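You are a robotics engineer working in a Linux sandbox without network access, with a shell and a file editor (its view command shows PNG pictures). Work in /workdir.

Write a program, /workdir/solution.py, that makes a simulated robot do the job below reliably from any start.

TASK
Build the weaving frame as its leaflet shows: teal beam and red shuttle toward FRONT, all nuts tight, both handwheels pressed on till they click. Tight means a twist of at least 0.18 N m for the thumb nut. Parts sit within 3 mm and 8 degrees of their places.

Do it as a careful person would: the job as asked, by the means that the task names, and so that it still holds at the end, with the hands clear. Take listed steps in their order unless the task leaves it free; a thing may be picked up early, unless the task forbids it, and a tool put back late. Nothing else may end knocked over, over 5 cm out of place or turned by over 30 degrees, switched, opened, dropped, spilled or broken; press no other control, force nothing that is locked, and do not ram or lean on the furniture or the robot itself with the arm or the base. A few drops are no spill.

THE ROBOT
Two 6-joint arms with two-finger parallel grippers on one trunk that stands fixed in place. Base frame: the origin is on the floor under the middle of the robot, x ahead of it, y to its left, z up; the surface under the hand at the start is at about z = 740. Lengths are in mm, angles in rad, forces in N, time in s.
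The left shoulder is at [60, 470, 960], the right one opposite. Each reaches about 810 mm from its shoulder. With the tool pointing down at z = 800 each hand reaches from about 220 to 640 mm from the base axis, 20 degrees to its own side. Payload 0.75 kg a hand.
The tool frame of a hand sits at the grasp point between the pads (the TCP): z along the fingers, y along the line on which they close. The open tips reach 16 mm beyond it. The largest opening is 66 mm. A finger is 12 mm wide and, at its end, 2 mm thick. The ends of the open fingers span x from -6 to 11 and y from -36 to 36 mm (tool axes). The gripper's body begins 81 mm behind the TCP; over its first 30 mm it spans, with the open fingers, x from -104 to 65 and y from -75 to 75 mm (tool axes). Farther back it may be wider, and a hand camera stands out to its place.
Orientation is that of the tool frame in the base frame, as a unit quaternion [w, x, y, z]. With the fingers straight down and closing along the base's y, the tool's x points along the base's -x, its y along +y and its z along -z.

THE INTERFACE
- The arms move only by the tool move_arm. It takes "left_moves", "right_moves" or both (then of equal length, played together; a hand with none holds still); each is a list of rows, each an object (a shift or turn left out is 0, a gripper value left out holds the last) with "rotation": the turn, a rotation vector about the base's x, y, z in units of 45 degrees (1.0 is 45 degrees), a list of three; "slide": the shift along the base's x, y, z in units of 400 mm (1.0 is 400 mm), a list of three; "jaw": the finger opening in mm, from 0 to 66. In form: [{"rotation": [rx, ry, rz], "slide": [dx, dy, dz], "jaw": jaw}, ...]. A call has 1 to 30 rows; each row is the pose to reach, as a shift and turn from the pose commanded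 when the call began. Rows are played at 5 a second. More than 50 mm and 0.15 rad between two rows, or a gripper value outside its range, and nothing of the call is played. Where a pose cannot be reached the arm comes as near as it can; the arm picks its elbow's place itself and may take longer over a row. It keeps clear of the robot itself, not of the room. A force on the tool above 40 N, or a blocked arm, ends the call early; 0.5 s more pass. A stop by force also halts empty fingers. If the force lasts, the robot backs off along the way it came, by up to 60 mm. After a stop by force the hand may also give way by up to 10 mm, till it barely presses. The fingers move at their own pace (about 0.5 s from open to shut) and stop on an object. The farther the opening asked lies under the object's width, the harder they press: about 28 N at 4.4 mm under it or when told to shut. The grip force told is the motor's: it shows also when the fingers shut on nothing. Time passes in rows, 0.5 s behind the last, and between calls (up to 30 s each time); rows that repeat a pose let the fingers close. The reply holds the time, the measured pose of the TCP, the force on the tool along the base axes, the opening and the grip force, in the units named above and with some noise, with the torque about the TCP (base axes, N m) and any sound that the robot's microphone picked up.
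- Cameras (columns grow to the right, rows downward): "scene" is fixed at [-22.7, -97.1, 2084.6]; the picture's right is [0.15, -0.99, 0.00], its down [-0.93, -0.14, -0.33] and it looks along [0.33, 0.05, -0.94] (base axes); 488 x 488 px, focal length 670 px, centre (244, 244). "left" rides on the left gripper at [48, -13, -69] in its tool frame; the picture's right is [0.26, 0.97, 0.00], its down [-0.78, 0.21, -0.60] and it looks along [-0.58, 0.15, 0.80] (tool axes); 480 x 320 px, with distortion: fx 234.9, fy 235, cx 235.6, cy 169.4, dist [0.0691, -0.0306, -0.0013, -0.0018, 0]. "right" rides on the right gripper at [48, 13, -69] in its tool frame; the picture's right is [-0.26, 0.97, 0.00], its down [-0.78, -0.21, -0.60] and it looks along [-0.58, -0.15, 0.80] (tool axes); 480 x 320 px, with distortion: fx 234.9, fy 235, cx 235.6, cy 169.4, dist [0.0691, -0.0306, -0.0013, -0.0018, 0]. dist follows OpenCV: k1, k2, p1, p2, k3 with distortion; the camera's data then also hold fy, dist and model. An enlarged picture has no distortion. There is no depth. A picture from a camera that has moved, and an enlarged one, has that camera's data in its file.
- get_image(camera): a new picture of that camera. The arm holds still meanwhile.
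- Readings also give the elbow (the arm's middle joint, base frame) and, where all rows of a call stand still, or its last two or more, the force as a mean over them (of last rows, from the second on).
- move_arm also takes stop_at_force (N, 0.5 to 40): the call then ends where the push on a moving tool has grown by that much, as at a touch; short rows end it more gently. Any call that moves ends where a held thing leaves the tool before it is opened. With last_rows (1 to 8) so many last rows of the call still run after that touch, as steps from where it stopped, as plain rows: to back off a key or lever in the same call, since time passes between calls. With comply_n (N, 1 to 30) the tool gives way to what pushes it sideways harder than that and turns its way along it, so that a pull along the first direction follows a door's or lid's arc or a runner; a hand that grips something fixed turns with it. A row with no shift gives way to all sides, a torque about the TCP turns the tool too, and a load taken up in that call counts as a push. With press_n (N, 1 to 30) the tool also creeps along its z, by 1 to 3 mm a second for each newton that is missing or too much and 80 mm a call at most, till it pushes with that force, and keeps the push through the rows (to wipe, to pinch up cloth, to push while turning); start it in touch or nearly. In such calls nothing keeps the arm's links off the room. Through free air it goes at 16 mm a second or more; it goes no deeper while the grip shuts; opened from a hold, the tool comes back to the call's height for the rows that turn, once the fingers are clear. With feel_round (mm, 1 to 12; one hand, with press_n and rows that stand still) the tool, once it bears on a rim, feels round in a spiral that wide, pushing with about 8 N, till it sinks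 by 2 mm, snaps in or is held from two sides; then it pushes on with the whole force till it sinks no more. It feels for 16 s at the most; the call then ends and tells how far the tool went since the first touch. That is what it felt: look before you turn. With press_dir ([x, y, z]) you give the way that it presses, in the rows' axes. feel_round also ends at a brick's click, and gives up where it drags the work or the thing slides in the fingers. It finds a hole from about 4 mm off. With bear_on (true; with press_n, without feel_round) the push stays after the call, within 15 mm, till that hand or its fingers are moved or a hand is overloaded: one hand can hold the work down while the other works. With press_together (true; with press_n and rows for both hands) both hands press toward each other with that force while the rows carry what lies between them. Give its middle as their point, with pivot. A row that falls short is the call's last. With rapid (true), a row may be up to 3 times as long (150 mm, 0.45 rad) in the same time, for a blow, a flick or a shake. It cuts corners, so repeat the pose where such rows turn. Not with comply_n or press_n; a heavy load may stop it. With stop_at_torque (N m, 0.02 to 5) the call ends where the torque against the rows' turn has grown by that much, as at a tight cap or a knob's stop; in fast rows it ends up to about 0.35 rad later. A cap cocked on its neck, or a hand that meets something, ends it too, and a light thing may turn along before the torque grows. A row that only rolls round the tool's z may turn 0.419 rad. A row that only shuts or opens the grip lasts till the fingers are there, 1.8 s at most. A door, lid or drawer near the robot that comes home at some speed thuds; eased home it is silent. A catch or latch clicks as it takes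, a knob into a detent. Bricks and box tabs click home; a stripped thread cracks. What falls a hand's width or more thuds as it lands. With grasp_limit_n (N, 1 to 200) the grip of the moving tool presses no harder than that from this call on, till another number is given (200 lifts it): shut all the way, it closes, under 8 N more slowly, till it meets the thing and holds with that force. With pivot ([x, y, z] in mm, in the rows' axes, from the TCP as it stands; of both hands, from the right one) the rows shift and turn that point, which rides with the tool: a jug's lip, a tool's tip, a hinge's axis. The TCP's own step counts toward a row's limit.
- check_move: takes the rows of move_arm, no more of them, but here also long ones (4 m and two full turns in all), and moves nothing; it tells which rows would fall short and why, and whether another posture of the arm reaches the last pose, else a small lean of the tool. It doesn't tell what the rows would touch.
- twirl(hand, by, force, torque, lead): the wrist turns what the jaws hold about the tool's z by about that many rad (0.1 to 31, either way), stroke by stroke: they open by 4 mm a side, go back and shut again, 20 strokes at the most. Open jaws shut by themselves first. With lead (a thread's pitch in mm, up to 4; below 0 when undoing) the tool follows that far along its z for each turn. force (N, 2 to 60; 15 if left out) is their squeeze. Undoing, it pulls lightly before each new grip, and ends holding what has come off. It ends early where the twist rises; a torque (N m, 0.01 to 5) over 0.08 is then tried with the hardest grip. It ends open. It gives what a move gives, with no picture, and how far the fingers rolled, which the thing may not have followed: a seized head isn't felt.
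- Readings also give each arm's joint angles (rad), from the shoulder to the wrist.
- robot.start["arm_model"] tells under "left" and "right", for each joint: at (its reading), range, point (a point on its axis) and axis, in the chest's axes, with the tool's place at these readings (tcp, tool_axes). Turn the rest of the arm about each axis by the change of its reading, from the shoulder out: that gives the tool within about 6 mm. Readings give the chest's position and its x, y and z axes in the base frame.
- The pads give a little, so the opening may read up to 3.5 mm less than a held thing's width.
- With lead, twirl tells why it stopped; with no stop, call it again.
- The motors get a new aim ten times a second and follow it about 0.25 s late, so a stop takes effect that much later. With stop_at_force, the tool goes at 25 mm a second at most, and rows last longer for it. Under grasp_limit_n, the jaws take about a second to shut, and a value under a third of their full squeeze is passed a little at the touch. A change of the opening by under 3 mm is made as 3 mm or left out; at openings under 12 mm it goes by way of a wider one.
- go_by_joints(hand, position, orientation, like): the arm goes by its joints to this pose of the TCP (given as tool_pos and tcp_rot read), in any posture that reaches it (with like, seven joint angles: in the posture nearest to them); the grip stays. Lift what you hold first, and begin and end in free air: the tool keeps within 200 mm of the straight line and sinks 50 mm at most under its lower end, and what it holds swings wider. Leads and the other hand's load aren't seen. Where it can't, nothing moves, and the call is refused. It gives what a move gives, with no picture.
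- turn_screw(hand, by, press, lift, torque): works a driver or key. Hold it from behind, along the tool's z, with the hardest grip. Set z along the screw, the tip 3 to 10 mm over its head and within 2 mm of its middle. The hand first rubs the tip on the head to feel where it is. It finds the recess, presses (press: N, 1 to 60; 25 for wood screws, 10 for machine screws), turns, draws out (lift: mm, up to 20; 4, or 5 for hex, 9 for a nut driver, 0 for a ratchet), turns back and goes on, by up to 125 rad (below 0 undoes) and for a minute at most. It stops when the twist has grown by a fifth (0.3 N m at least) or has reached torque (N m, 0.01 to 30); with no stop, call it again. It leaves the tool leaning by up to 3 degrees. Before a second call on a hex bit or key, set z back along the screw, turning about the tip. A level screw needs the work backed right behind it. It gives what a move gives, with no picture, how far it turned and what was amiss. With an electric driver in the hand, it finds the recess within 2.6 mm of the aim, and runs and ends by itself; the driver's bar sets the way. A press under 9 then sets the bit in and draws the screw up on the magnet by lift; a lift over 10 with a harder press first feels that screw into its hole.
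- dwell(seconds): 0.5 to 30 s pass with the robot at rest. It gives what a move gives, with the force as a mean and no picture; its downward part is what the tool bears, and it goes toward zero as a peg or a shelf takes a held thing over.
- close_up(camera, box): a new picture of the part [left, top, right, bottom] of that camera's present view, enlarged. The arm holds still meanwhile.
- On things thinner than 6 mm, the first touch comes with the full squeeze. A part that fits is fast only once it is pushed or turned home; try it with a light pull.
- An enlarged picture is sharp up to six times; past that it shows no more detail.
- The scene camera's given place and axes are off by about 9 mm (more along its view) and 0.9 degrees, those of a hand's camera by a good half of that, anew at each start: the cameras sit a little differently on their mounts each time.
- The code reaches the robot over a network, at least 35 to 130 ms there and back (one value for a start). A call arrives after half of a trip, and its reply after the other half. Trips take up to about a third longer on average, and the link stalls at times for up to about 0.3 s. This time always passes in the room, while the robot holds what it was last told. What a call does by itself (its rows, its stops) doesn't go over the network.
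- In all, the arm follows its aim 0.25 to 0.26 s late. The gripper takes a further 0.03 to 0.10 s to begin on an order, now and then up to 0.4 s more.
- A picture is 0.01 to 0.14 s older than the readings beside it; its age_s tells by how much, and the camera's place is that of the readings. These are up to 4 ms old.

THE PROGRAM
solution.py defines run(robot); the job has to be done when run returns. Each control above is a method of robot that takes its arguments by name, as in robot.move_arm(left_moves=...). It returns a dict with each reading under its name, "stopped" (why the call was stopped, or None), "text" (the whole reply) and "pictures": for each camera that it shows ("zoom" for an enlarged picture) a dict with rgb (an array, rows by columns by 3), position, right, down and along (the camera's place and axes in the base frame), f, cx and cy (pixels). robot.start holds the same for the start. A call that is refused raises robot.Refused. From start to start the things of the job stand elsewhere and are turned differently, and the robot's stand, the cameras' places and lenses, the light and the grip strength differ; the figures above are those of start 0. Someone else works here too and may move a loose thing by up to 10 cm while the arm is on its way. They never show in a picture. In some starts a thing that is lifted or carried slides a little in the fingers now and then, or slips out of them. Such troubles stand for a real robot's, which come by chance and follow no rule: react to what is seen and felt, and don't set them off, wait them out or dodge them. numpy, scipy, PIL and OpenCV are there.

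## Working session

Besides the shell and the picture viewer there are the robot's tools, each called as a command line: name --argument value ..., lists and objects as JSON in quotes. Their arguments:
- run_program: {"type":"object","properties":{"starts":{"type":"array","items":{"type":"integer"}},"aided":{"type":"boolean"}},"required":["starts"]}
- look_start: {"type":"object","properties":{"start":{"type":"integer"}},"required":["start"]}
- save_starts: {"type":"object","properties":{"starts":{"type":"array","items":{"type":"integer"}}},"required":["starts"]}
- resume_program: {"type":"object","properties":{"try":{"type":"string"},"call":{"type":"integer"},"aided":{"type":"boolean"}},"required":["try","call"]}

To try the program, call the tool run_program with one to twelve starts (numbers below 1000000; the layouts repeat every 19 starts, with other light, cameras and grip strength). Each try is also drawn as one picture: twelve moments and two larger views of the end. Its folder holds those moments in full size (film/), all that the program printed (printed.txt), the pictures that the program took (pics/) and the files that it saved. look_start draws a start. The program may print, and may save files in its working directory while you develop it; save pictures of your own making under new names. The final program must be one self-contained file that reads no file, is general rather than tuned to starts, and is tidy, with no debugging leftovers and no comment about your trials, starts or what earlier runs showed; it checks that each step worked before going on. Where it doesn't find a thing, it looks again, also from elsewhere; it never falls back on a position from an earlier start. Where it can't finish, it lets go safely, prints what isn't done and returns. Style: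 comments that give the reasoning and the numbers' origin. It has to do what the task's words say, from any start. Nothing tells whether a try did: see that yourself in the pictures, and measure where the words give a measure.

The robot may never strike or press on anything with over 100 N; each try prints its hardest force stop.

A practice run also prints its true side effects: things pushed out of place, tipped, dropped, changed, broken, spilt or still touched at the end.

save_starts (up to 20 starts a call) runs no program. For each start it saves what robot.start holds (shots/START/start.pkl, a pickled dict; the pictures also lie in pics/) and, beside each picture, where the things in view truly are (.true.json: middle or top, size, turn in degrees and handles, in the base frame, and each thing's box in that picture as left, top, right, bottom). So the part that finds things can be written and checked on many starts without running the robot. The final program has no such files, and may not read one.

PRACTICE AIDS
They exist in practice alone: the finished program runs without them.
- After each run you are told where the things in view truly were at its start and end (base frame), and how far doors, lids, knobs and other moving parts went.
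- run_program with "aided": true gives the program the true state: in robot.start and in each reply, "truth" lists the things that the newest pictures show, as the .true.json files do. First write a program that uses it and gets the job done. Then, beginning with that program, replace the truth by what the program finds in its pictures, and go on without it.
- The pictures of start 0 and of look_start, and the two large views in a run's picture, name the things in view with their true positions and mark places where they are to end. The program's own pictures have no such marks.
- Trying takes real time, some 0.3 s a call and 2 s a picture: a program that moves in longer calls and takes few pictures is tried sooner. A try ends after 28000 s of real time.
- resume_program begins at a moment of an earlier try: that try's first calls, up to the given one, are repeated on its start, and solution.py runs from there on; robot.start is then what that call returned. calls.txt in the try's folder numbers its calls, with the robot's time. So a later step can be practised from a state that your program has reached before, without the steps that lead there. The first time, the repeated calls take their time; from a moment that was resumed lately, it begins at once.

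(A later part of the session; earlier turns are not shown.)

```bash
cd /workdir/dev && cat lg.sh; for s in 76 81 84 85 87; do echo "=== $s"; W=170 ./lg.sh 060_start$s all | awk '/MOVE heddle/{f=1} /MOVE shuttle|MOVE shed/{if(f)exit} f' | grep -v '>>' | head -40; done
```

```text
#!/bin/bash
# lg.sh run [all] : compact log
f=$(ls -d /workdir/runs/$1* | head -1)/log.txt
if [ "$2" = all ]; then cat $f; else grep -vE "follow|steer| look |CHECKPOINT" $f; fi | sed -E 's/  */ /g; s/\[ /[/g; s/ \]/]/g; s/^\[([0-9]+) ([0-9]+s) [0-9]+\]/\1 \2/; s/(\.[0-9])[0-9]([] ])/\1\2/3g' | cut -c1-${W:-170}
=== 76
1008 1666s MOVE heddle right 2.44 to [0. 0.] lean [0. -0.5 -0.87]
1009 1670s follow left 17 [-1.43 0.35 -1.7 4.1 -6.7 -2.5] [1.1 -2.3 0.5]
1011 1681s follow right 50 [-0.39 -0.74 -1.1 -1.3 -5.6 -14.3] [-3.9 -1.0 -0.0]
1012 1681s #156 look right True [-0.5 0. -0. -1.8 -0.8 -0.5] 2 0.61
1012 1681s measure heddle 1 tries 3 0.71 [0.54 -0.2 -0.0 0.1 -10.8 2.9]
1012 1681s odd 0.0
1013 1683s follow right 5 [1.51 0.48 2.2 0.3 -0.8 2.4] [1.8 0.8 1.0]
1013 1683s steer [1.52 0.48 -1.7 0.3 -0.8 2.4] [-2.8 -8.4 -1. 7.5 -2.4 -6.] [1.8 0.8 1.0]
1014 1684s steer [2.14 0.8 -3. 1.19 -4.8 2.7] [-2.5 -8.8 -2.8 9.8 -8.1 -11.9] [-4.6 -0.9 0.5]
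1015 1685s steer [1.56 0.86 -0.5 1.6 -2.8 1.8] [-2.4 -9.9 -3.1 13.1 -11.5 -15.8] [-5.7 -0.5 0.7]
1016 1686s steer [-0.75 -0.39 -1.0 -4.8 9.5 0.2] [-2.5 -10.0 -1.1 9.9 -8.0 -12.7] [-0.7 -0.6 0.9]
1017 1686s reached [1.06 1.28 -0.9]
1018 1687s gripped 7.0 8
1019 1689s follow right 5 [0.33 0.57 -0.9 3.7 -6.1 5.0] [0.6 0.7 -2.5]
1020 1689s #157 look right True [0.3 0.4 0.1 -2.1 -0. -0.2] 1 0.59
1020 1689s measure heddle 1 tries 0 0.76 [0.29 -2.3 -2.3 -22.4 -2.2 3.8]
1023 1706s follow right 72 [-1.02 0. -1.19 11.4 5.0 0.5] [-0.2 1. 0.1]
1023 1706s watch 122 [2.67]
1024 1710s follow left 16 [-1.26 0.95 -0.5 -0.8 0.0 -7.9] [-2.8 1.7 1.1]
1025 1710s #158 look left True [-0.3 -0.7 0.5 0.7 0.8 0.7] 3 0.57
1026 1710s #159 look right True [0.2 0. 0.1 -0.1 1.1 1.2] 1 0.57
1026 1710s measure base 15 tries 0 0.87 [1.2 1.46 -0.0 -0.0 -0. -6.2]
1026 1710s measure base 15 tries 0 0.88 [-0.1 0.36 0.1 -0.2 0.0 -3.5]
1026 1710s measure heddle 1 tries 1 0.73 [1.93 0.4 2.5 2.9 -27.3 -5.9]
1026 1710s peck 0 height 56.04 True [-1.16 2.6 -56.0 8.1 32.6 -0.5]
1027 1712s follow right 4 [0.53 -1.41 1.2 -1. -4. -8.6] [0.7 1.0 0.9]
1027 1712s steer [0.85 -1.56 -1.1 -1. -4. -8.6] [-4.2 -6.4 -6.2 -2.8 -2.4 2.4] [0.7 1.0 0.9]
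1028 1713s steer [0.34 -0.68 -2. -1.8 -1.9 1.6] [-4.2 -6. -8.2 -2.8 -0.0 -3.6] [-1. -0.8 0.9]
1029 1714s steer [0.84 2.05 -0.9 8.8 -5.4 5.5] [-3.8 -7.4 -7.9 -4.7 -8.1 -3.8] [-1.1 -3.8 -0.4]
1030 1714s steer [0.17 0.36 -2. 4.4 -2.2 1.4] [-4.2 -5.9 -7.9 -3.8 -8.2 -4.2] [-0.7 0.2 0.5]
1031 1715s steer [-0.01 0.15 -2. 4.2 -2.4 0.9] [-3.9 -4.6 -7.8 -4.4 -8.9 -3.9] [-0.4 -0.8 0.9]
1032 1716s steer [-0.42 -0.41 -2. 2.0 -1.9 2.1] [-3.5 -3.8 -7.8 -4.0 -7.3 -6.6] [0.1 -0.8 0.6]
1033 1717s lowered 29.42 of 29.5 owed 0 [0.39 2.2 -29.4 14.5 -6.3 4.2] [-2.4 -4.6 0.0]
1034 1717s #160 look left True [-0.3 -0.7 0.3 1. 0.4 0.6] 2 0.57
1035 1717s #161 look right True [0.3 -0. -0.2 -0. 1.1 0.8] 1 0.56
1035 1717s measure base 15 tries 0 0.88 [0.24 -0.3 -0.0 0.1 -0.0 2.4]
1035 1717s measure base 15 tries 0 0.86 [-0.2 0.36 0.0 -0.3 0.0 -2.8]
1035 1717s measure heddle 1 tries 4 0.69 [-0.08 -0.5 0.2 -1.2 6.4 2.7]
1035 1717s peck 1 height 29.27 True [0.94 2.5 -29.2 14.9 -4.9 3.9]
1036 1719s follow right 4 [-0.83 2.05 0.8 8.9 -3.4 10.1] [1.1 0.8 -1.8]
=== 81
1073 1627s MOVE heddle right 2.93 to [0. 0.] lean [0. -0.5 -0.87]
1074 1631s follow left 15 [-2.71 -0.37 -2.3 3.4 3.9 5.1] [0.9 -2. 1.2]
1076 1643s follow right 52 [-3.09 -1.31 -0.8 -9.7 -9.8 1.5] [-2.3 0.1 -0.2]
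1077 1643s #160 look right True [-0.5 -0.3 -0. -0.5 -1.4 -0.2] 2 0.58
1077 1643s measure heddle 1 tries 1 0.74 [0.54 -0.3 -1. 0.7 -7.4 1.8]
1077 1643s odd 0.0
1078 1645s follow right 5 [1.94 1.83 -2.2 -0.8 1.4 -2.3] [1.8 0.6 2.]
1078 1645s steer [1.97 1.82 -6.2 -0.8 1.4 -2.3] [-1.1 -8.8 -1. 7.0 -2.4 -6.] [1.8 0.6 2.]
1079 1645s steer [3.89 2.5 0.71 2.3 -13.3 -1.0] [-0.6 -14.2 -6.1 13.2 -10.1 -10.8] [-7.7 -1.8 0.8]
1080 1646s reached [0.1 -0.56 -0.43]
1081 1647s gripped 6.9 8
1082 1649s follow right 5 [-1.14 0.37 -0.6 5.3 -3.4 3.1] [-0.5 -0.4 -3.1]
1083 1649s #161 look right True [-0.2 0. -0.1 -0.7 1.2 0.2] 1 0.57
1083 1649s measure heddle 1 tries 0 0.87 [0.37 -1.8 -0.2 -22.8 -2.5 4.4]
1086 1665s follow right 74 [-0.2 -0.9 2.67 6.19 0.9 -1.1] [1.5 1.9 0.2]
1086 1665s watch 167 [3.]
1087 1671s follow left 21 [-1.54 0.92 -0.5 0.5 -4.8 -10.5] [0.4 -0.3 2.1]
1088 1671s #162 look left True [-0.5 -0.3 -0.6 1.4 -1.4 -0.4] 1 0.58
1089 1671s #163 look right True [-0.2 -0. -0.1 1.5 -0.3 0.7] 1 0.56
1089 1671s measure base 15 tries 0 0.92 [0.36 0.2 -0.3 -0.6 0.2 2.8]
1089 1671s measure base 15 tries 0 0.92 [-0.63 -0.0 0.1 -0.1 -0.1 -1.5]
1089 1671s measure heddle 1 tries 1 0.74 [3.32 -0.2 -3.7 3.2 -44.8 2.3]
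1089 1671s peck 0 height 45.57 True [-3.11 0.5 -45.5 4.7 50.5 3.0]
1090 1674s follow right 4 [0.21 0.23 -1.0 -2.4 2.4 0.8] [0.7 0.9 1.]
1090 1674s steer [0.01 0.03 -2. -2.4 2.4 0.8] [-4.3 -7.1 -1. -3.3 0.0 4.5] [0.7 0.9 1.]
1091 1674s steer [0.39 0.46 -2. -3.3 1.1 2.3] [-4.0 -3.9 -7.7 -3.5 4.1 0.2] [1. 0.6 1.1]
1092 1675s steer [1.03 3.01 -0.6 9.8 -3.2 3.3] [-3.8 -9.6 -7.3 -4.8 -4.2 2.2] [-2.1 -2.8 -0.9]
1093 1676s steer [0.76 2.93 -0.6 11.1 -3.8 2.5] [-3.3 -11.8 -6.7 -6.1 -10.7 4.8] [-2.0 -5.6 -0.6]
1094 1677s steer [-0.12 0.53 -2. 4.6 -2.0 -0.9] [-2.8 -13.0 -4.2 -6.8 -10.8 7.6] [-1.7 -4.8 0.2]
1095 1677s steer [-0.01 -0.88 -2. -0.6 -1.2 -0.0] [-3.4 -10.1 -4.0 -6.6 -9.4 5.8] [-1.1 -3.3 -0.1]
1096 1678s steer [-0.31 -1.95 -1.0 -5.5 -0.6 0.8] [-3.1 -7.3 -4.9 -7.4 -4.0 2.6] [-0.1 0.8 1.4]
1097 1679s steer [-0.5 -1.77 -1.09 -3.5 0.4 -0.2] [-3.4 -7.7 -4.7 -5.9 0.0 0.2] [-1.6 0.3 0.5]
1098 1680s lowered 29.01 of 29.5 owed 1.33 [0.7 1.0 -29.0 10.2 -4.5 -1.6] [-1.2 -3.6 -0.4]
1099 1680s #164 look left True [-0.8 -0.3 -0.5 1.9 -1.5 0.3] 3 0.57
1100 1680s #165 look right True [-0.2 -0.3 -0.1 1.9 -0.2 0.6] 2 0.55
1100 1680s measure base 15 tries 0 0.95 [0.51 -0.0 -0.2 -0.3 0.2 0.8]
1100 1680s measure base 15 tries 0 0.93 [-0.5 0.02 0.1 0.0 -0.0 -1.4]
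1100 1680s measure heddle 1 tries 0 0.75 [0.58 -0.1 -0.8 1.6 -12.9 -0.3]
1100 1680s peck 1 height 29.11 False [1.13 0.7 -29.1 10.4 -1.7 -1.7]
1100 1680s steer [-0.08 0.59 -2. 10.4 -1.7 -1.7] [-6.0 -12.5 -2.2 -4.2 -6.6 1.8] [-1.2 -3.6 -0.4]
=== 84
890 1423s MOVE heddle right 2.71 to [0. 0.] lean [0. -0.5 -0.87]
891 1430s follow right 29 [-1.59 -2.54 -0.8 1.5 2.3 -9.9] [-2.3 -0.8 0.0]
892 1430s #140 look right True [-0.2 0. 0. -1.1 -0.8 0.6] 1 0.62
892 1430s measure heddle 1 tries 1 0.75 [0.44 -0.2 -0.8 -0. -5. 3.1]
892 1430s odd 0.0
893 1432s follow right 5 [1.08 0.48 1.3 -4.2 -3.2 -1.3] [1.0 -0.1 0.7]
893 1432s steer [1.13 0.44 -2.7 -4.2 -3.2 -1.3] [-2.1 -6.6 -1. 8.0 -2.4 -6.] [1.0 -0.1 0.7]
894 1433s steer [1. 0.67 -3.41 -4.2 -5.5 0.5] [-1.4 -7.8 -1.4 9.1 -4.7 -8.2] [0.5 1.3 1.]
895 1434s steer [1.06 0.49 -1.0 -4.2 -8.6 1.2] [-1.6 -8.8 -1.0 11.4 -8.1 -12.9] [-0.4 0.4 1.3]
896 1435s steer [-1.06 0.81 0.1 -4.3 3.8 5.2] [-1.3 -6.7 -5.6 11.9 3.5 -11.7] [0.8 0.8 1.2]
897 1435s reached [-0.31 1.04 -0.3]
898 1436s gripped 6.8 8
899 1438s follow right 5 [0.65 0.92 0.7 2.2 -3.8 2.6] [-0.6 -0.0 -3.6]
900 1438s #141 look right True [0. 0.4 -0.2 -1.8 -0.1 1.1] 1 0.6
900 1438s measure heddle 1 tries 0 0.87 [0.59 -1.2 -0.3 -14.2 -3.4 5.8]
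901 1443s follow right 19 [-0.12 0.63 1.5 8.6 -3.1 2.8] [0.3 1.3 1.2]
901 1443s watch 284 [3.14]
902 1446s follow left 10 [2.38 -0.37 1.4 2.0 -5.4 -0.4] [0.6 -0.3 1.6]
903 1446s #142 look left True [0. -0.3 0.4 0.3 0.7 1.3] 1 0.59
904 1446s #143 look right True [0.3 0.5 0.1 -1.4 2.4 0.8] 2 0.58
904 1446s measure base 15 tries 0 0.81 [-0. 0.41 0.0 0.4 -0.0 2.9]
904 1446s measure base 15 tries 0 0.87 [0.14 -0.5 0.0 -0.2 -0.5 0.3]
904 1446s measure heddle 1 tries 2 0.72 [1.06 2. 0.3 22.0 -7.7 0.2]
904 1446s peck 0 height 51.18 False [1.01 -0.1 -51.1 -12.0 -2.8 11.9]
905 1447s follow right 1 [-0.65 -0.75 -3.1 -7.2 7.6 -1.8] [-2.0 -2.2 0.8]
905 1447s steer [-1.24 -1.34 -1.0 -7.2 7.6 -1.8] [2.6 -5.6 -18.3 5.2 -2.4 -6.] [-2.0 -2.2 0.8]
906 1448s steer [-0.73 -0.91 -1.7 -3.8 6.1 -4.4] [2.5 -8.6 -18.9 4.0 2.2 -0.2] [-0.8 -2.5 0.2]
907 1449s steer [-1.5 -0.68 -1.21 -3.7 5.6 2.6] [2.8 -6.9 -18.2 8.8 4.5 -6.4] [0.5 -0.6 0.1]
908 1450s steer [1.51 1.68 -0.8 6.9 -4.3 -1.1] [2.4 -7.1 -18.3 7.4 -5.4 -5.6] [-1.4 -3.1 -0.0]
909 1451s steer [0.96 -0.78 -1.6 -2.1 -2.9 -0.6] [2.5 -5.8 -17.6 0.7 -4.1 -1.8] [-0.5 -0.7 1.1]
910 1452s steer [0.13 -1.12 -1.7 -3.3 1.1 -1.1] [2.2 -3.9 -18.4 -0.9 -0.6 0.2] [-0.1 -0.9 0.4]
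911 1452s steer [-1.41 -0.04 -1.4 1.8 6.4 -2.0] [2.5 -4.1 -17.9 5.3 0.6 -0.1] [0.2 0. 0.1]
912 1453s steer [-1.32 0.33 -1.4 4.2 5.0 -1.7] [2.7 -4.8 -17.7 9.8 1.4 -0.6] [0.0 -0.8 0.9]
913 1454s steer [0.87 0.91 -1.5 7.6 -4.6 0.7] [2.3 -6.2 -18.3 8.1 -2.1 -2.3] [-1.5 -2.5 -0.1]
914 1455s steer [1.18 1.02 -1.2 8.8 -6.0 1.1] [2.1 -4.8 -18.2 7.5 -7.4 -4.2] [-1.0 -1.9 0.2]
915 1456s steer [0.57 -1.87 -1.0 -1.8 -5.5 3.5] [2.3 -4.3 -17.5 -0.7 -1.8 -2.9] [-1.4 -0.3 -0.1]
916 1457s steer [-0.63 -0.52 -2. 3.8 -0.1 1.7] [2.3 -5.0 -18.4 2.6 1.4 -4.7] [-0.2 -1.4 0.1]
917 1457s steer [-0.7 -0.54 -2. 4.59 -0.2 1.7] [2.3 -4.0 -18.0 4.1 2.5 -6.6] [-0.2 -0.3 1.1]
918 1458s steer [0.44 -0.66 -1.8 7.9 -1.2 -7.4] [1.7 -4.9 -16.2 0.4 0.6 3.2] [-1.6 -1.5 0.2]
919 1459s steer [-0.68 -1.22 -1.4 4.6 0.1 -2.6] [2.3 -3.0 -16.6 -1.6 4.8 6.2] [-0.0 1.2 1.2]
=== 85
1014 1625s MOVE heddle right 2.44 to [0. 0.] lean [0. -0.5 -0.87]
1015 1629s follow left 14 [2.09 -0.16 -0.2 4.3 -4.4 -2.3] [1.8 0.6 0.5]
1016 1634s follow right 23 [-1.99 1.91 0.0 10.5 0.9 -7.0] [0.1 0.3 2.2]
1017 1634s #157 look right True [0. -0.1 0.2 0.4 -1.3 0.9] 1 0.62
1017 1634s measure heddle 1 tries 2 0.73 [0.16 -0.0 -0.9 -0.6 -10.4 1.2]
1017 1634s odd 0.0
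1018 1636s follow right 5 [0.47 0.1 -0.72 -8.5 3.5 -1.5] [0.5 0.2 2.1]
1018 1636s steer [0.47 0.02 -4.8 -8.5 3.5 -1.5] [2.2 -7.6 -1. 7.3 -2.4 -6.] [0.5 0.2 2.1]
1019 1637s steer [0.88 0.13 -3.7 -7.6 0.1 -1.4] [2.2 -8.1 -3.1 6.6 -2.6 -4.7] [-0.0 -0.3 1.2]
1020 1638s reached [0.35 -0.75 -0.7]
1021 1639s gripped 6.9 8
1022 1640s follow right 5 [0.24 0.38 3.0 5.6 -8.4 -5.5] [-0.2 -0.2 -3.3]
1023 1640s #158 look right True [0. -0.1 0.1 -1.2 -0.3 -0.2] 1 0.6
1023 1640s measure heddle 1 tries 0 0.79 [0.12 2. 1.4 18.7 2.2 -3.8]
1026 1658s follow right 79 [-1.3 0.38 0.04 15.0 4.2 8.3] [0.3 1.5 1.5]
1026 1658s watch 280 [2.72]
1027 1664s follow left 25 [-1.53 -0.31 1. 3.2 1.3 -6.8] [1.3 -0.9 1.2]
1028 1664s #159 look left True [-0.4 -0.1 -0.3 -0.6 3. -3.2] 9 0.58
1029 1664s #160 look right True [-0. 0.2 0.1 -1.8 1. 1.3] 2 0.57
1029 1664s measure base 15 tries 0 0.86 [0.22 -0.2 -0.2 -0.4 -0.2 1.4]
1029 1664s measure base 15 tries 0 0.94 [0.02 0.1 0.2 0. -0.0 0.6]
1029 1664s measure heddle 1 tries 0 0.78 [-0.98 -1.0 1.5 -8.6 15.4 -0.1]
1029 1664s peck 0 height 53.28 True [1.13 3.2 -53.2 29.1 -10.5 3.7]
1030 1666s lagging [0.02 0.22 6.4 6.4 -1.7 -4.0] [1.1 0.7 1.0 -0.4 0.9 -2.2]
1031 1668s follow right 4 [0.12 0.41 6.6 7.2 -1.8 -3.1] [1.0 4.2 0.0]
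1031 1668s steer [0.28 0.94 -2. 7.2 -1.8 -3.1] [-1.2 -32.6 -1. -6.3 -2.4 6.] [1.0 4.2 0.0]
1032 1668s lowered 26.56 of 29.5 owed 0 [1.15 1.5 -26.5 12.9 -7.6 1.5] [-0.4 -0.7 0.2]
1033 1668s #161 look left True [-0.2 -0.5 -0.5 -1. 3.1 -1.] 10 0.57
1034 1668s #162 look right True [0.3 -0.3 -0.2 -1.8 1.2 1.1] 3 0.56
1034 1668s measure base 15 tries 0 0.84 [-0.07 -0.1 -0.2 -0.4 -0.2 -1.2]
1034 1668s measure base 15 tries 0 0.91 [0.27 0.1 0.3 0.2 -0.0 1.4]
1034 1668s measure heddle 1 tries 2 0.72 [0.4 -0.24 -0.9 -1.6 -0.5 3.0]
1034 1668s peck 1 height 25.31 False [1.72 1.3 -25.3 13.2 -5.2 -2.7]
1034 1668s steer [-0.15 0.27 -2. 13.2 -5.2 -2.7] [-3.7 -18.1 -5.1 -4.1 0.7 0.2] [-0.4 -0.7 0.2]
1035 1670s steer [-1.2 0.59 -1.5 12.95 -7.0 0.7] [-1.4 -17.7 -1.8 -6.1 -2.6 3.1] [-0.1 -0.3 0.5]
1036 1671s lowered 19.85 of 22.5 owed 0 [1.63 1.9 -19.8 22.2 -14.9 1.8] [-2.2 -4.9 -0.2]
1037 1671s #163 look left True [-0.1 -0.4 -0.4 -0.8 3. -0.9] 7 0.56
1038 1671s #164 look right True [0.2 -0.2 -0. -1.5 0.6 1.1] 2 0.56
1038 1671s measure base 15 tries 0 0.85 [-0.17 -0.1 -0.1 -0.3 -0.2 -0.7]
1038 1671s measure base 15 tries 0 0.9 [0.3 0.21 0.29 0.3 -0.0 0.8]
=== 87
1217 1857s MOVE heddle right 2.63 to [0. 0.] lean [0. -0.5 -0.87]
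1218 1862s follow left 22 [0.43 -2.22 -1. -0.3 -5.0 -1.4] [0.6 -2.1 2.2]
1219 1867s follow right 20 [1.55 1.48 1.7 0.0 -2.2 4.4] [-7.7 -1.2 0.6]
1220 1867s #158 look right True [0.1 -0. -0.4 -0.5 -0.8 0.3] 2 0.6
1220 1867s measure heddle 1 tries 2 0.73 [0.46 -0.1 0.0 -1.9 -13.2 1.4]
1220 1867s odd 0.0
1221 1869s follow right 5 [-1.62 1.31 -1.6 -2.8 0.1 -0.0] [1.4 -0.3 1.2]
1221 1869s steer [-1.59 1.28 -5.6 -2.8 0.1 -0.0] [6.8 -8.6 -1. 7.2 -2.4 -6.] [1.4 -0.3 1.2]
1222 1869s steer [0.73 1.03 -1.1 -2.6 -15.9 -0.9] [6.5 -13.6 -2.1 11.0 -3.5 -6.7] [-5.6 0.0 0.5]
1223 1870s steer [1.41 0.17 -0.0 -7.3 -20.3 -2.3] [6.6 -16.0 -1.9 9.7 -7.9 -6.6] [-7.4 -0.8 0.3]
1224 1871s steer [1.35 -0.12 -0.1 -7.8 -19.0 -3.8] [6.2 -15.9 -1.5 9.8 -12.4 -6.0] [-5.7 -0.7 0.2]
1225 1872s reached [0.28 0.66 -0.2]
1226 1873s gripped 6.8 8
1227 1874s follow right 5 [0.34 -0.39 0.7 -1.3 -6.1 -1.8] [0.0 0. -2.5]
1228 1874s #159 look right True [0.2 0.2 -0.1 -0.2 -0.8 0.8] 1 0.59
1228 1874s measure heddle 1 tries 0 0.8 [-0.19 3.18 -1.3 44.5 3.8 -6.8]
1231 1891s follow right 72 [-3.1 2.03 1.47 10.5 -1.1 6.5] [0.6 0.5 1.6]
1231 1891s watch 54 [2.82]
1232 1896s follow left 21 [-3.14 0.06 -0.8 0.7 -0.8 -16.3] [0.8 -0.8 1.5]
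1233 1896s #160 look left True [0.2 -0. 0.1 0.6 -0.6 1.4] 1 0.57
1234 1896s #161 look right True [0.3 0. -0.2 -0. 0.3 0.5] 1 0.57
1234 1896s measure base 15 tries 0 0.76 [-0.1 -0.58 -0.1 0.0 0.2 -3.5]
1234 1896s measure base 15 tries 0 0.85 [-0.3 0.38 0.3 -0.4 0.0 1.9]
1234 1896s measure heddle 1 tries 2 0.71 [-2.46 0.0 1.4 3.2 31.6 -2.0]
1234 1896s peck 0 height 51.98 True [0.11 3.9 -51.9 13.8 -34.4 -1.4]
1235 1898s follow right 4 [-0.1 -1.27 -0.33 2.1 -1.8 -6.0] [0.8 0.2 -0.1]
1235 1898s steer [0.04 -1.15 -1.7 2.1 -1.8 -6.0] [4.2 -6.1 -1. -7.4 -2.4 6.] [0.8 0.2 -0.1]
1236 1899s steer [1.02 0.28 -1.8 5.2 -2.9 -6.7] [3.5 -3.3 -9.9 -6.9 4.2 6.8] [0.0 1.1 1.]
1237 1900s steer [0.4 1.78 -1.1 7.42 -1.1 7.2] [3.6 -5.0 -9.7 -5.8 -2.1 -0.6] [-0.8 -0.8 1.4]
1238 1901s steer [-0.15 -0.11 -2. 1.4 0.8 4.5] [3.6 -3.7 -9.6 -5.3 -0.8 -4.2] [0.0 0.2 0.7]
1239 1901s steer [0.45 0.06 -2. 2.9 -0.9 3.8] [3.2 -1.7 -10.0 -6.6 -2.5 -5.9] [0.4 -0.9 1.6]
1240 1902s steer [0.17 0.57 -2. 6.6 -1.0 3.8] [3.4 -2.4 -9.5 -6.9 -4.7 -7.4] [-0.5 -3.1 0.3]
1241 1903s steer [0.43 -0.63 -2. 6.2 2.0 -3.8] [1.1 -0.2 -12.5 -3.4 -1.2 -7.8] [-0.0 -1.3 0.2]
1242 1904s steer [0.41 -1.34 -1.4 4.6 2.9 -6.7] [0.8 2.5 -14.1 -4.6 3.5 -3.9] [-0.3 0.3 1.2]
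1243 1904s steer [0.71 -1.06 -1.5 5.5 2.0 -8.0] [0.8 4.5 -16.4 -7.2 7.9 1.5] [0.6 0.8 1.]
1244 1905s lowered 27.2 of 29.5 owed 0.45 [1.68 0.9 -27.2 15.3 -1.5 -0.1] [-2.0 -1.8 -0.7]
1245 1905s #162 look left True [0.5 0.2 -0.1 -0.1 -1. 1.1] 3 0.57
1246 1905s #163 look right True [0.6 -0.1 -0.2 0.5 1. 0.4] 3 0.56
1246 1905s measure base 15 tries 0 0.82 [0.2 -0.38 -0.1 -0.0 0.1 -2.5]
1246 1905s measure base 15 tries 0 0.7 [-0.29 0.41 0.1 -0.3 0.1 0.9]
```

```bash
cd /workdir/dev && for s in 76 81 84 85 87 78; do echo "=== $s"; W=150 ./lg.sh 060_start$s | awk '/MOVE heddle/{f=1} /MOVE shuttle|MOVE shed/{if(f)exit} f' | grep -E 'peck|lowered|SEATED|feel|TROUBLE' | tail -8;  W=150 ./lg.sh 060_start$s | grep 'SEATED? heddle' | tail -1; done
```

```text
=== 76
1035 1717s peck 1 height 29.27 True [0.94 2.5 -29.2 14.9 -4.9 3.9]
1052 1733s lowered 28.63 of 29.5 owed 5.52 [0.5 -0.7 -28.6 -1.7 -4.8 1.3] [0.9 0.8 1.7]
1054 1733s peck 2 height 28.92 False [1.46 -0.6 -28.9 -1.8 -2.8 1.5]
1058 1737s lowered 21.85 of 22.5 owed 0 [1.63 0.2 -21.8 10.2 -12.2 -2.5] [-2.4 -3.1 0.0]
1060 1737s peck 3 height 21.93 False [3.88 0.3 -21.9 10.3 -10.6 -1.7]
1067 1745s lowered 4.94 of 0.0 owed 5.25 [-2.3 0.0 -4.9 -8.1 6.6 -2.5] [2.4 2.2 8.6]
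1073 1756s SEATED? heddle [[0.43, 0.21, 0.26, 0.34]]
1076 1766s SEATED? heddle [[0.46, 0.23, 0.26, 0.35], [0.36, 0.17, 0.17, 0.34]]
1335 2141s SEATED? heddle [[0.61, 0.3, 0.24, 0.19], [0.79, 0.54, 0.53, 0.52]]
=== 81
1100 1680s peck 1 height 29.11 False [1.13 0.7 -29.1 10.4 -1.7 -1.7]
1105 1684s lowered 22.6 of 22.5 owed 0.46 [1.17 1.5 -22.6 8.9 -12.1 1.5] [-1.8 -3.7 0.4]
1107 1684s peck 2 height 22.3 False [2.76 1.15 -22.3 15.1 1.7 -8.3]
1115 1692s lowered 3.97 of 0.0 owed 4.72 [-2.7 0.4 -3.9 -3.9 -7.0 2.8] [2.4 2.0 8.7]
1120 1701s SEATED? heddle [[0.38, 0.22, 0.2, 0.37]]
1123 1712s SEATED? heddle [[0.39, 0.23, 0.2, 0.37], [0.38, 0.19, 0.19, 0.24]]
1129 1730s SEATED? heddle [[0.41, 0.21, 0.19, 0.36], [0.4, 0.19, 0.19, 0.24], [0.41, 0.2, 0.21, 0.2]]
1132 1741s SEATED? heddle [[0.39, 0.22, 0.19, 0.36], [0.41, 0.18, 0.2, 0.25], [0.42, 0.2, 0.22, 0.2], [0.49, 0.21, 0.23, 0.3]]
1324 2009s SEATED? heddle [[0.54, 0.3, 0.23, 0.18], [0.65, 0.38, 0.35, 0.14]]
=== 84
920 1460s lowered 29.74 of 29.5 owed 4.84 [-1.1 -0.4 -29.7 8.1 -0.3 6.4] [-0.3 -0.3 1.1]
922 1460s peck 1 height 29.56 False [-0.92 0.4 -29.5 9.1 -0.8 6.7]
925 1463s lowered 21.47 of 22.5 owed 0 [1.12 1.1 -21.4 20.0 -11.9 -1.9] [-1.1 -2.0 0.3]
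927 1463s peck 2 height 21.8 False [0.82 1.5 -21.8 18.14 -10.6 0.7]
933 1470s lowered 3.2 of 0.0 owed 7.11 [-0.36 -1.7 -3.2 -5.7 5.1 -0.8] [-0.2 0.1 8.7]
939 1481s SEATED? heddle [[0.39, 0.19, 0.23, 0.24]]
942 1490s SEATED? heddle [[0.39, 0.19, 0.23, 0.19], [0.37, 0.19, 0.24, 0.29]]
948 1505s SEATED? heddle [[0.38, 0.19, 0.23, 0.19], [0.37, 0.19, 0.24, 0.3], [0.43, 0.24, 0.26, 0.33]]
1215 1883s SEATED? heddle [[0.65, 0.25, 0.25, 0.16], [0.44, 0.39, 0.39, 0.29]]
=== 85
1032 1668s lowered 26.56 of 29.5 owed 0 [1.15 1.5 -26.5 12.9 -7.6 1.5] [-0.4 -0.7 0.2]
1034 1668s peck 1 height 25.31 False [1.72 1.3 -25.3 13.2 -5.2 -2.7]
1036 1671s lowered 19.85 of 22.5 owed 0 [1.63 1.9 -19.8 22.2 -14.9 1.8] [-2.2 -4.9 -0.2]
1038 1671s peck 2 height 19.92 False [4.3 2.74 -19.9 21.0 -13.3 1.2]
1047 1680s lowered 4.41 of 0.0 owed 7.41 [-0.9 0.1 -4.4 -5.5 -7.6 -1.8] [2.7 1.4 7.1]
1053 1691s SEATED? heddle [[0.3, 0.12, 0.16, 0.31]]
1056 1703s SEATED? heddle [[0.31, 0.14, 0.15, 0.31], [0.42, 0.21, 0.23, 0.31]]
1061 1715s SEATED? heddle [[0.31, 0.12, 0.16, 0.31], [0.44, 0.19, 0.24, 0.32], [0.28, 0.14, 0.17, 0.2]]
1273 2031s SEATED? heddle [[0.57, 0.22, 0.17, 0.13], [0.45, 0.27, 0.26, 0.16]]
=== 87
1246 1905s peck 1 height 25.04 False [2.15 1.5 -25.0 16.0 -6.3 -3.9]
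1249 1909s lowered 20.4 of 22.5 owed 0 [-0.27 1.14 -20.4 16.1 -7.1 0.4] [-0.9 -2.1 1.7]
1251 1909s peck 2 height 20.69 False [2.43 1.4 -20.6 16.3 -7.1 0.2]
1259 1917s lowered 3.97 of 0.0 owed 5.32 [-2.2 0.6 -3.9 -9.1 1.5 -1.2] [1.2 -1.2 8.0]
1264 1926s SEATED? heddle [[0.34, 0.22, 0.23, 0.32]]
1267 1936s SEATED? heddle [[0.35, 0.25, 0.24, 0.33], [0.35, 0.17, 0.16, 0.26]]
1271 1942s SEATED? heddle [[0.34, 0.24, 0.24, 0.33], [0.34, 0.17, 0.17, 0.24], [0.32, 0.15, 0.15, 0.1]]
1274 1952s SEATED? heddle [[0.33, 0.24, 0.24, 0.33], [0.33, 0.17, 0.16, 0.24], [0.31, 0.14, 0.17, 0.1], [0.48, 0.27, 0.28, 0.3]]
1832 2775s SEATED? heddle [[0.5, 0.26, 0.25, 0.11], [0.61, 0.42, 0.41, 0.39]]
=== 78
956 1473s peck 0 height 57.68 False [2.04 -1.7 -57.6 -10.5 1.9 -0.2]
964 1481s lowered 29.89 of 29.5 owed 2.52 [0.1 -0.8 -29.8 2.1 -8.8 -2.1] [-0.6 0.7 1.5]
966 1481s peck 1 height 30.03 False [0.96 -1.1 -30.0 0.7 -8.2 -0.6]
971 1486s lowered 21.97 of 22.5 owed 0.28 [-0.0 0.7 -21.9 10.8 -12.3 0.5] [-1.1 -0.6 1.7]
973 1486s peck 2 height 21.49 False [0.51 -0.7 -21.4 8.9 -11.7 2.3]
977 1490s lowered -0.5 of 0.0 owed 0.38 [-0.19 -0.2 0.5 0.4 1.1 0.4] [1. 0.0 2.]
980 1493s SEATED? heddle [[0.84, 0.34, 0.3, 0.27]]
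1085 1656s SEATED? heddle [[0.55, 0.29, 0.34, 0.18], [0.6, 0.29, 0.28, 0.18]]
```

View /workdir/runs/060_start84/film.png

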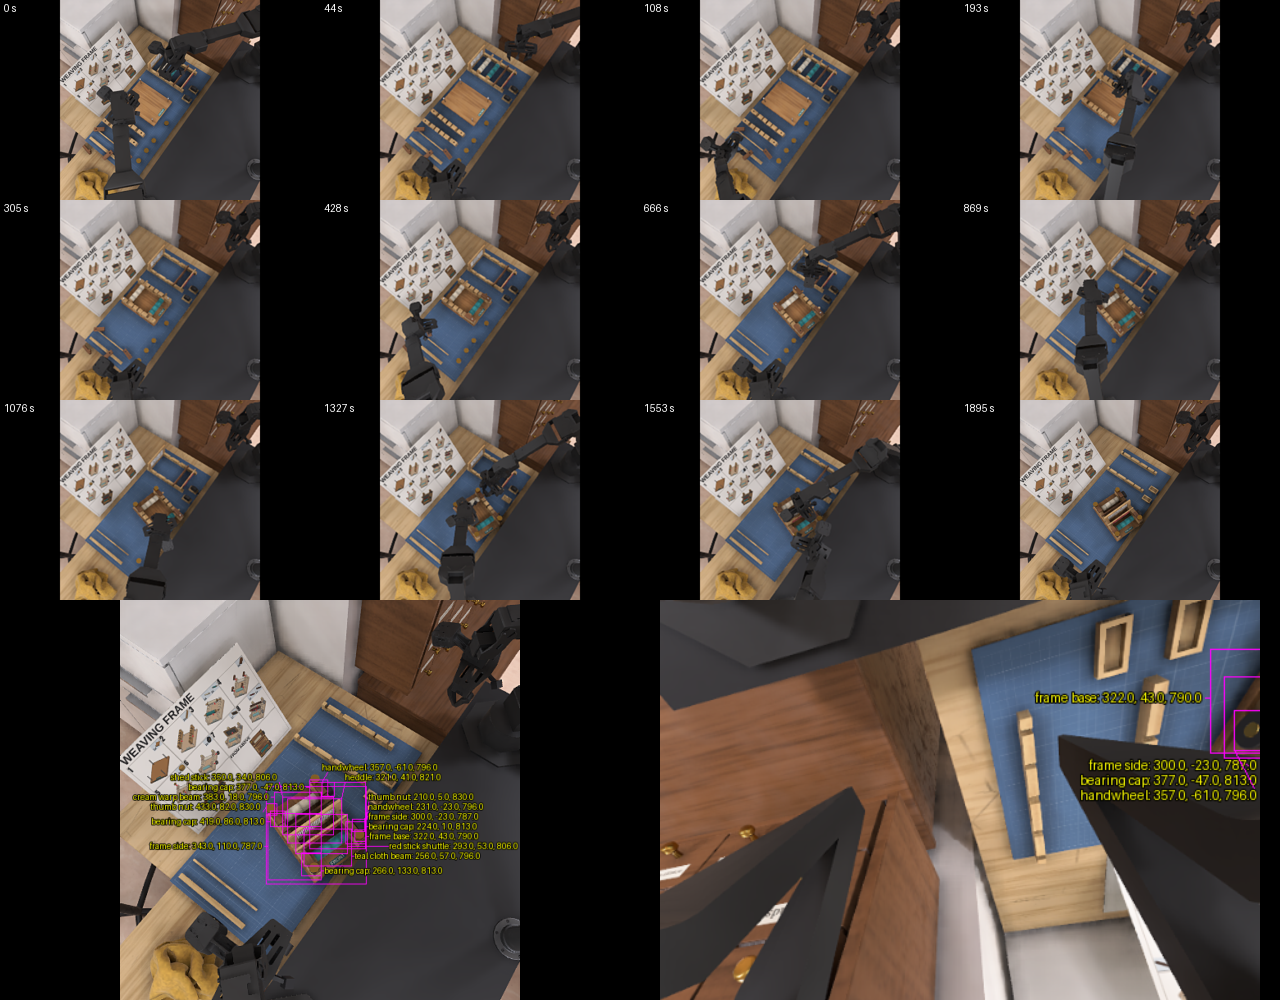

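```bash
cd /workdir && cat src/h_arm.py
```

```text
# ======================================================================================
# Moving an arm. Paths are lists of joint readings, one for each row of move_arm.
# ======================================================================================

# Limits with room for slack and zero errors; they also keep elbow and wrist from going
# straight, where the controller loses its way.
SAFE_LOW = np.array([-1.5, -1.5, 0.45, -2.0, 0.35, -2.98])
SAFE_HIGH = np.array([2.2, 1.19, 2.9, 2.0, 2.1, 2.98])
# The controller keeps the hand 29 mm off the edge (x, z) of the arms' plate, by check_move.
PLATE_EDGE, PLATE_MARGIN = np.array([152.0, 831.0]), 31.0
HAND_CORNERS = np.r_[BODY.corners, list(itertools.product((-2, 8), both(35), [FINGER_TIP]))]
# N m for each rad that a joint's aim leads, from the forces read with the hand held fast.
STIFFNESS = np.array([83.0, 240.0, 245.0, 50.0, 100.0, 30.0])
RUB = 4.0  # N; the frame slides at 9
WIDEST = 66.0
WHOLE_PICTURE = [0, 0, 480, 320]
# In some postures an arm is a millimetre or two off its calibration.
POSTURE_DOUBT = np.diag([0.8 ** 2] * 3 + [0.002 ** 2] * 3)


def slack(q):
    """A joint sags under the arm's weight and sticks till its aim is well ahead. The lead
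    (aim less reading) at the middle of that band and the band's half width, as measured
    by reversing each joint in many postures."""
    return (np.array([0, -12 - 13 * q[1], -9.5, 8 * q[3], 0, 0]) / 1000,
            np.array([4.3, 9.5 + 6.5 * q[1], 8.5, 3, 2.4, 6]) / 1000)


class Trouble(Exception):
    """A step did not come out as it should. A thing or a place may be named that is in doubt."""

    def __init__(self, message, suspect=None, place=None):
        super().__init__(message)
        self.suspect, self.place = suspect, place


class Arm:
    def __init__(self, robot, name):
        self.robot, self.name = robot, name
        self.side = 1 if name == "left" else -1
        self.model = Calibration(self.side, pose())  # in the robot's frame, till the mat is found
        self.other = self.load = self.tint = None
        self.heard = []
        self.bias = pose()  # what the last picture added to the calibration, for moves near by
        self.read(robot.start)
        self.aim = self.q + slack(self.q)[0]  # the robot does not tell it, so it is reckoned

    def read(self, reply):
        # The robot lists a dummy third joint. Its angles come in steps of 1.5 mrad; the
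        # tool's place comes in steps of 0.1 mm, and refines them.
        q = np.delete(np.array(reply[self.name + "_joint angles"], float), 2)
        rotation = Rotation.from_quat(np.roll(reply[self.name + "_tcp_rot"], -1)).as_matrix()
        T = links(self.side, q)[3]
        slopes = gap(T, links(self.side, q + 1e-5 * np.eye(6))[3]) / 1e-5
        weighted = slopes / np.repeat([0.05, 0.0006], 3) ** 2
        self.q = q + np.linalg.solve(weighted @ slopes.T + np.eye(6) / 0.0005 ** 2,
                                     weighted @ gap(T, pose(reply[self.name + "_tool_pos"], rotation)))
        self.opening = reply[self.name + "_width"]
        self.force, self.torque = (self.model.stand()[:3, :3] @ reply[self.name + key]
                                   for key in ("_ft_force", "_wrist_torque"))

    def sense(self):
        """After a stop, the robot has moved its aim. The force and the torque that it reads
        come from the motors, and so tell how far each aim leads."""
        self.aim = self.q + slack(self.q)[0] - self.leads(np.zeros(3), self.force, self.torque)

    def slopes(self, point):
        """How a point of the tool frame shifts, and the tool turns, with each joint."""
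        tools = self.bias @ self.model.tool(np.r_[[self.q], self.q + 1e-5 * np.eye(6)]) @ pose(point)
        return gap(tools[0], tools[1:]).T / 1e-5

    def leads(self, point, force, torque=np.zeros(3)):
        """The joints are springs: how far their aims have to lead, so that a point of the tool
        frame pushes with that force, and in no other direction."""
        slopes = self.slopes(point)
        return (force @ slopes[:3] / 1000 + torque @ slopes[3:]) / STIFFNESS

    @property
    def tool(self):
        return self.bias @ self.model.tool(self.q)

    @property
    def shoulder(self):
        return carry(self.model.stand(), SHOULDER * (1, self.side, 1))

    def spare(self, q):
        """How far these readings stay inside the arm's limits, in rad. Toward the plate that
        carries the arms, 150 mm count as one."""
        _, elbow, wrist, tool = links(self.side, q)
        forearm = carry(self.model.stand(), np.linspace(elbow[..., :3, 3], wrist[..., :3, 3], 6))
        fouls = ((forearm[..., 0] > CUPBOARD[0] - 20) & (forearm[..., 1] < CUPBOARD[1] + 20)).any(0)
        hand = HAND_CORNERS @ tool[..., [0, 2], :3].swapaxes(-1, -2) + tool[..., None, [0, 2], 3]
        off_plate = np.linalg.norm((hand - PLATE_EDGE).clip(0), axis=-1).min(-1) - PLATE_MARGIN
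        return np.minimum(np.minimum(q - SAFE_LOW, SAFE_HIGH - q).min(-1), off_plate / 150) - 9 * fouls

    def reaches(self, poses):
        return self.spare(self.model.joints(poses))

    def outline(self):
        """Points on the hand and its load, in the tool frame."""
        parts = [BODY_SKIN, finger_points(self.opening)]
        if self.load is not None:
            parts.append(carry(self.load.T, SKINS[self.load.name]))
        return np.concatenate(parts)

    def off_other(self, poses, points):
        """How near these points of the tool frame come to the other hand, at each pose."""
        T = inverse(self.other.tool) @ poses
        moved = points[::3] @ T[:, :3, :3].swapaxes(1, 2) + T[:, None, :3, 3]
        beyond = [np.maximum(solid.corners.min(0) - moved, moved - solid.corners.max(0)).clip(0)
                  for solid in BODY.solids + fingers_shape(self.other.opening).solids]
        return np.linalg.norm(beyond, axis=-1).min((0, 2))

    def off_other_arm(self, q):
        """How near the middle lines of the two forearms and wrists come, at these readings."""
        def spine(arm, q):
            _, elbow, wrist, tool = (T[..., :3, 3] for T in links(arm.side, q))
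            return np.r_[np.linspace(elbow, wrist, 5), np.linspace(wrist, tool, 5)[1:3]]

        return np.linalg.norm(spine(self, q)[:, :, None] - spine(self.other, self.other.q), axis=3).min((0, 2))

    def riders(self, tool):
        riders = [(Thing("fingers", fingers_shape(self.opening)), tool)]
        return riders + ([] if self.load is None else [(self.load, tool @ self.load.T)])

    def rows(self, aims, jaw=None):
        steps = gap(links(self.side, self.aim)[3], links(self.side, np.array(aims))[3])
        self.aim = aims[-1]
        grip = {} if jaw is None else {"jaw": float(np.clip(jaw, 0, WIDEST))}
        return [{"slide": list(step[:3] / 400), "rotation": list(step[3:] / (np.pi / 4)), **grip}
                for step in steps]

    def listen(self, reply):
        for line in reply["text"].splitlines():
            if line.startswith("heard"):
                self.heard += re.findall("snap|click|pop", line)
        return reply

    def note(self, reply):
        """Takes in a reply's readings for both arms."""
        for arm in (self, self.other):
            arm.read(reply)
        return self.listen(reply)

    def play(self, aims, jaw=None, others=(), **options):
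        """Runs through these aims, in as many calls as it takes, unless a call is stopped.
        The other arm's aims, if there are any, are played together with them."""
        arms = {self: aims, self.other: others} if len(others) else {self: aims}
        for first in range(0, len(aims), 30):
            before = {arm: arm.aim for arm in arms}
            rows = {arm.name + "_moves": arm.rows(some[first:first + 30], jaw) for arm, some in arms.items()}
            try:
                reply = self.note(self.robot.move_arm(**rows, **options))
            except self.robot.Refused as refusal:
                for arm in arms:
                    arm.aim = before[arm]
                raise Trouble(f"a move was refused: {refusal}") from None
            if reply["stopped"] or "out of reach" in reply["text"]:
                for arm in arms:
                    arm.sense()
            if reply["stopped"]:
                break
        return reply

    def aims(self, path, edge=None):
        """Aims for a path: each joint is led to the edge of its band, the way it is going.
        Also returns the edges at the end."""
        middle, half = slack(self.q)
        edge = (self.aim - self.q - middle) / half if edge is None else edge
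        edge, last, aims = np.clip(edge, -1, 1), self.q, []
        for q in path:
            edge, last = np.clip(edge + (q - last) / 0.003, -1, 1), q
            middle, half = slack(q)
            aims.append(q + middle + edge * half)
        return aims, edge

    def follow(self, path, jaw=None):
        """Runs a path through free air."""
        (aims, edge), start = self.aims(path), self.q
        # An arm that has been pushed away may stand more than a row's length off its aim.
        aims[:1] = np.linspace(self.aim, aims[0], 2 + int(np.abs(aims[0] - self.aim).max() / 0.07))[1:]
        reply = self.play(aims, jaw)
        # Near full stretch, the controller falls behind its rows.
        if not reply["stopped"] and size_of(gap(*links(self.side, np.array([self.q, path[-1]]))[3]))[0] > 5:
            log('   lagging', gap(self.tool, self.bias @ self.model.tool(path[-1])) * [1, 1, 1, 1e3, 1e3, 1e3], self.q)  #DEV
            reply = self.play([self.aim] * 5)
        if not reply["stopped"] and np.linalg.norm(self.force * (1, 1, 2)) < 16:
            # A joint that has come along freely is at its band's edge; that corrects the reckoning.
            middle, half = slack(self.q)
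            self.aim = np.where(np.abs(self.q - start) > 0.006, self.q + middle + edge * half, self.aim)
        log('   follow', self.name, len(path), gap(self.tool, self.bias @ self.model.tool(path[-1])) * [1, 1, 1, 1e3, 1e3, 1e3], self.force)  #DEV
        return reply

    def paced(self, knots, pace):
        """A path through joint knots, eased at both ends. pace: mm a row at the most; a turn
        of 0.1 rad counts as 36 mm, which keeps rows within 50 mm and 0.15 rad."""
        knots = np.array([self.q] + list(knots))
        fine = np.concatenate([np.linspace(a, b, 2 + int(np.abs(b - a).max() / 0.03))[1:]
                               for a, b in zip(knots, knots[1:])])
        fine = np.r_[[self.q], fine]
        tools = links(self.side, fine)[3]
        steps = gap(tools[:-1], tools[1:])
        lengths = np.maximum(np.linalg.norm(steps[:, :3], axis=1),
                             360 * np.linalg.norm(steps[:, 3:], axis=1)) + 1e-9
        way = np.r_[0, np.cumsum(lengths)]
        count = int(np.ceil(way[-1] / pace)) + 2 * (way[-1] > 12)
        speeds = np.minimum(np.minimum(np.arange(count) + 1, count - np.arange(count)) / 2.5, 1)
        marks = np.cumsum(speeds) / speeds.sum() * way[-1]
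        return np.stack([np.interp(marks, way, column) for column in fine.T], 1)

    def straight(self, *poses):
        """Joint knots along straight lines through these tool poses."""
        knots = []
        for start, end in zip((self.tool,) + poses, poses):
            step = gap(start, end)
            shares = np.linspace(0, 1, 2 + int(max(size_of(step)) / 8))[1:]
            knots += [nudge(start, step * share) for share in shares]
        return self.model.joints(inverse(self.bias) @ np.array(knots))

    def line(self, *poses, pace=20.0):
        return self.follow(self.paced(self.straight(*poses), pace))

    def jog(self, change, rows=1):
        """Adds to the aim of each joint."""
        return self.play(np.linspace(self.aim, self.aim + change, rows + 1)[1:])

    @property
    def rolled(self):
        """The hand's turn about its own axis, clockwise as seen from behind."""
        return -self.side * self.q[5]

    def roll(self, by):
        return self.jog(-self.side * by * np.eye(6)[5], int(abs(by) / 0.4) + 1)

    def ease(self):
        """Takes the aim back to where the arm is, so that it stops pushing."""
        change = self.q + slack(self.q)[0] - self.aim
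        return self.jog(change, 3 + int(np.abs(change).max() / 0.04))

    def home_in(self, T, within=2.5, tries=4):
        """Corrects the pose till the readings put the tool that near. Returns the miss."""
        for _ in range(tries):
            far, turned = size_of(gap(self.tool, T))
            if far < within and turned < within / 2:
                break
            self.line(T)
        return size_of(gap(self.tool, T))[0]

    def fine(self, point, steps):
        """Joint changes that shift a point of the tool frame, and turn the tool about the
        upright, by steps of (x, y, z, turn). Waist and elbow stick within 3 to 4 mm, so they
        are left alone: the shoulder sets the height, and the light wrist does the rest."""
        free = np.eye(6)[[1, 3, 4, 5]]
        return steps @ np.linalg.inv(self.slopes(point)[[0, 1, 2, 5]] @ free.T).T @ free

    def steer(self, T, point, rise=False):
        """One fine step that brings a point of the tool frame, and the tool's turn about the
        upright, to where they are at pose T."""
        miss = gap(self.tool @ pose(point), T @ pose(point))[[0, 1, 2, 5]]
        log('   steer', gap(self.tool @ pose(point), T @ pose(point)) * [1, 1, 1, 1e3, 1e3, 1e3], 1e3 * (self.aim - self.q), self.force)  #DEV
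        miss[2] = miss[2] if rise else min(miss[2], 0)
        change = self.fine(point, miss * (0.7, 0.7, 0.8, 0.7))  # the wrist creeps on a little
        # To reverse, the shoulder's aim has to cross its whole band first.
        middle, half = slack(self.q)
        lead, way = (self.aim - self.q - middle)[1], -np.sign(miss[2])
        if lead * way < 0 and abs(miss[2]) > 0.1:
            change[1] += 0.8 * way * half[1] - lead
        return self.jog(change)

    def feel_in(self, point, way, wag=0.0, calls=3):
        """The load stands on the rim of its hole or slot. Pushes it lightly that way and rubs a
        point of the tool frame round in a spiral, its turns 0.7 mm apart, till it sinks. With
        wag, it also turns to and fro by so many rad for each mm. Returns whether it sank."""
        start, spot, (middle, half) = self.q, carry(self.tool, point), slack(self.q)
        across = unit(np.cross(way, (1, 1, 1)))
        across = np.array([across, np.cross(way, across)])
        for turns in np.linspace(0, 6, 73)[1:].reshape(3, -1, 1)[:calls]:
            angles, radii = 2 * np.pi * turns, 0.7 * turns
            steps = np.c_[radii * np.c_[np.cos(angles), np.sin(angles)] @ across,
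                          wag * radii * np.sin(0.63 * angles)]
            onward = np.c_[-np.sin(angles), np.cos(angles)] @ across
            edges = np.clip(self.fine(point, np.c_[radii * onward + 0.6 * way, 0 * radii]) / 0.0006, -1, 1)
            # The soft arm would only bend, were it not led on against the load's friction.
            forces = RUB * (way + 0.25 * np.minimum(radii, 1) * onward)
            self.play(start + self.fine(point, steps) + middle + edges * half + self.leads(point, forces))
            sunk = (carry(self.tool, point) - spot) @ way > 2.5
            log('  rubbed', radii[-1], carry(self.tool, point) - spot, steps[-1], self.force)  #DEV
            if sunk:
                break
        self.ease()
        return sunk

    def grip(self, opening):
        return self.play([self.aim], jaw=opening)

    def shoot(self, box=WHOLE_PICTURE):
        """An enlarged picture has no distortion, so even the whole view is taken as one."""
        return self.listen(self.robot.close_up(camera=self.name, box=list(box)))["pictures"]["zoom"]

    def look(self, picture=None):
        """A view from where the hand is, placed by the mat's grid where it shows. Every
        such view also improves the arm's calibration."""
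        picture = self.shoot() if picture is None else picture
        # The camera's given pose is finer than the joint readings, which are rounded.
        self.q = joints_for(self.side, camera_pose(picture) @ inverse(nominal_mount(self.side)))
        view = View(picture, self.model.camera(self.q), self.tint)
        self.tint, expected = view.tint, view.T
        spread = self.model.camera_doubt(self.q)
        unsure = np.trace(spread[:3, :3]) > 2.0 ** 2  # then it may be half a cell off
        doubt = trace_grid(view, 25 * spread) if np.trace(spread[3:, 3:]) < 0.012 ** 2 else None
        if doubt is None and unsure:
            view.T = guess_from_grid(view)
            doubt = trace_grid(view, np.diag([10.0 ** 2] * 3 + [0.05 ** 2] * 3))
        if doubt is not None and unsure:
            count_cells(view, expected, spread + doubt)
        miss = gap(expected, view.T)
        view.placed = doubt is not None and miss @ np.linalg.solve(spread + doubt, miss) < 120
        if view.placed:
            self.model.learn(self.q, view.T, doubt)
            expected = self.model.camera(self.q)
            share = POSTURE_DOUBT @ np.linalg.inv(POSTURE_DOUBT + doubt)
            self.bias = nudge(expected, share @ gap(expected, view.T)) @ inverse(expected)
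        view.T = self.bias @ self.model.camera(self.q)
        view.riders = self.riders(self.tool) + self.other.riders(self.other.tool)
        view.riders.append((Thing("body", BODY), self.other.tool))
        log('look', self.name, view.placed, np.round(miss * [1, 1, 1, 1e3, 1e3, 1e3], 1), doubt is not None and round(float(miss @ np.linalg.solve(spread + doubt, miss))), np.trace(spread[:3, :3]) ** .5, view=view)  #DEV
        return view
```

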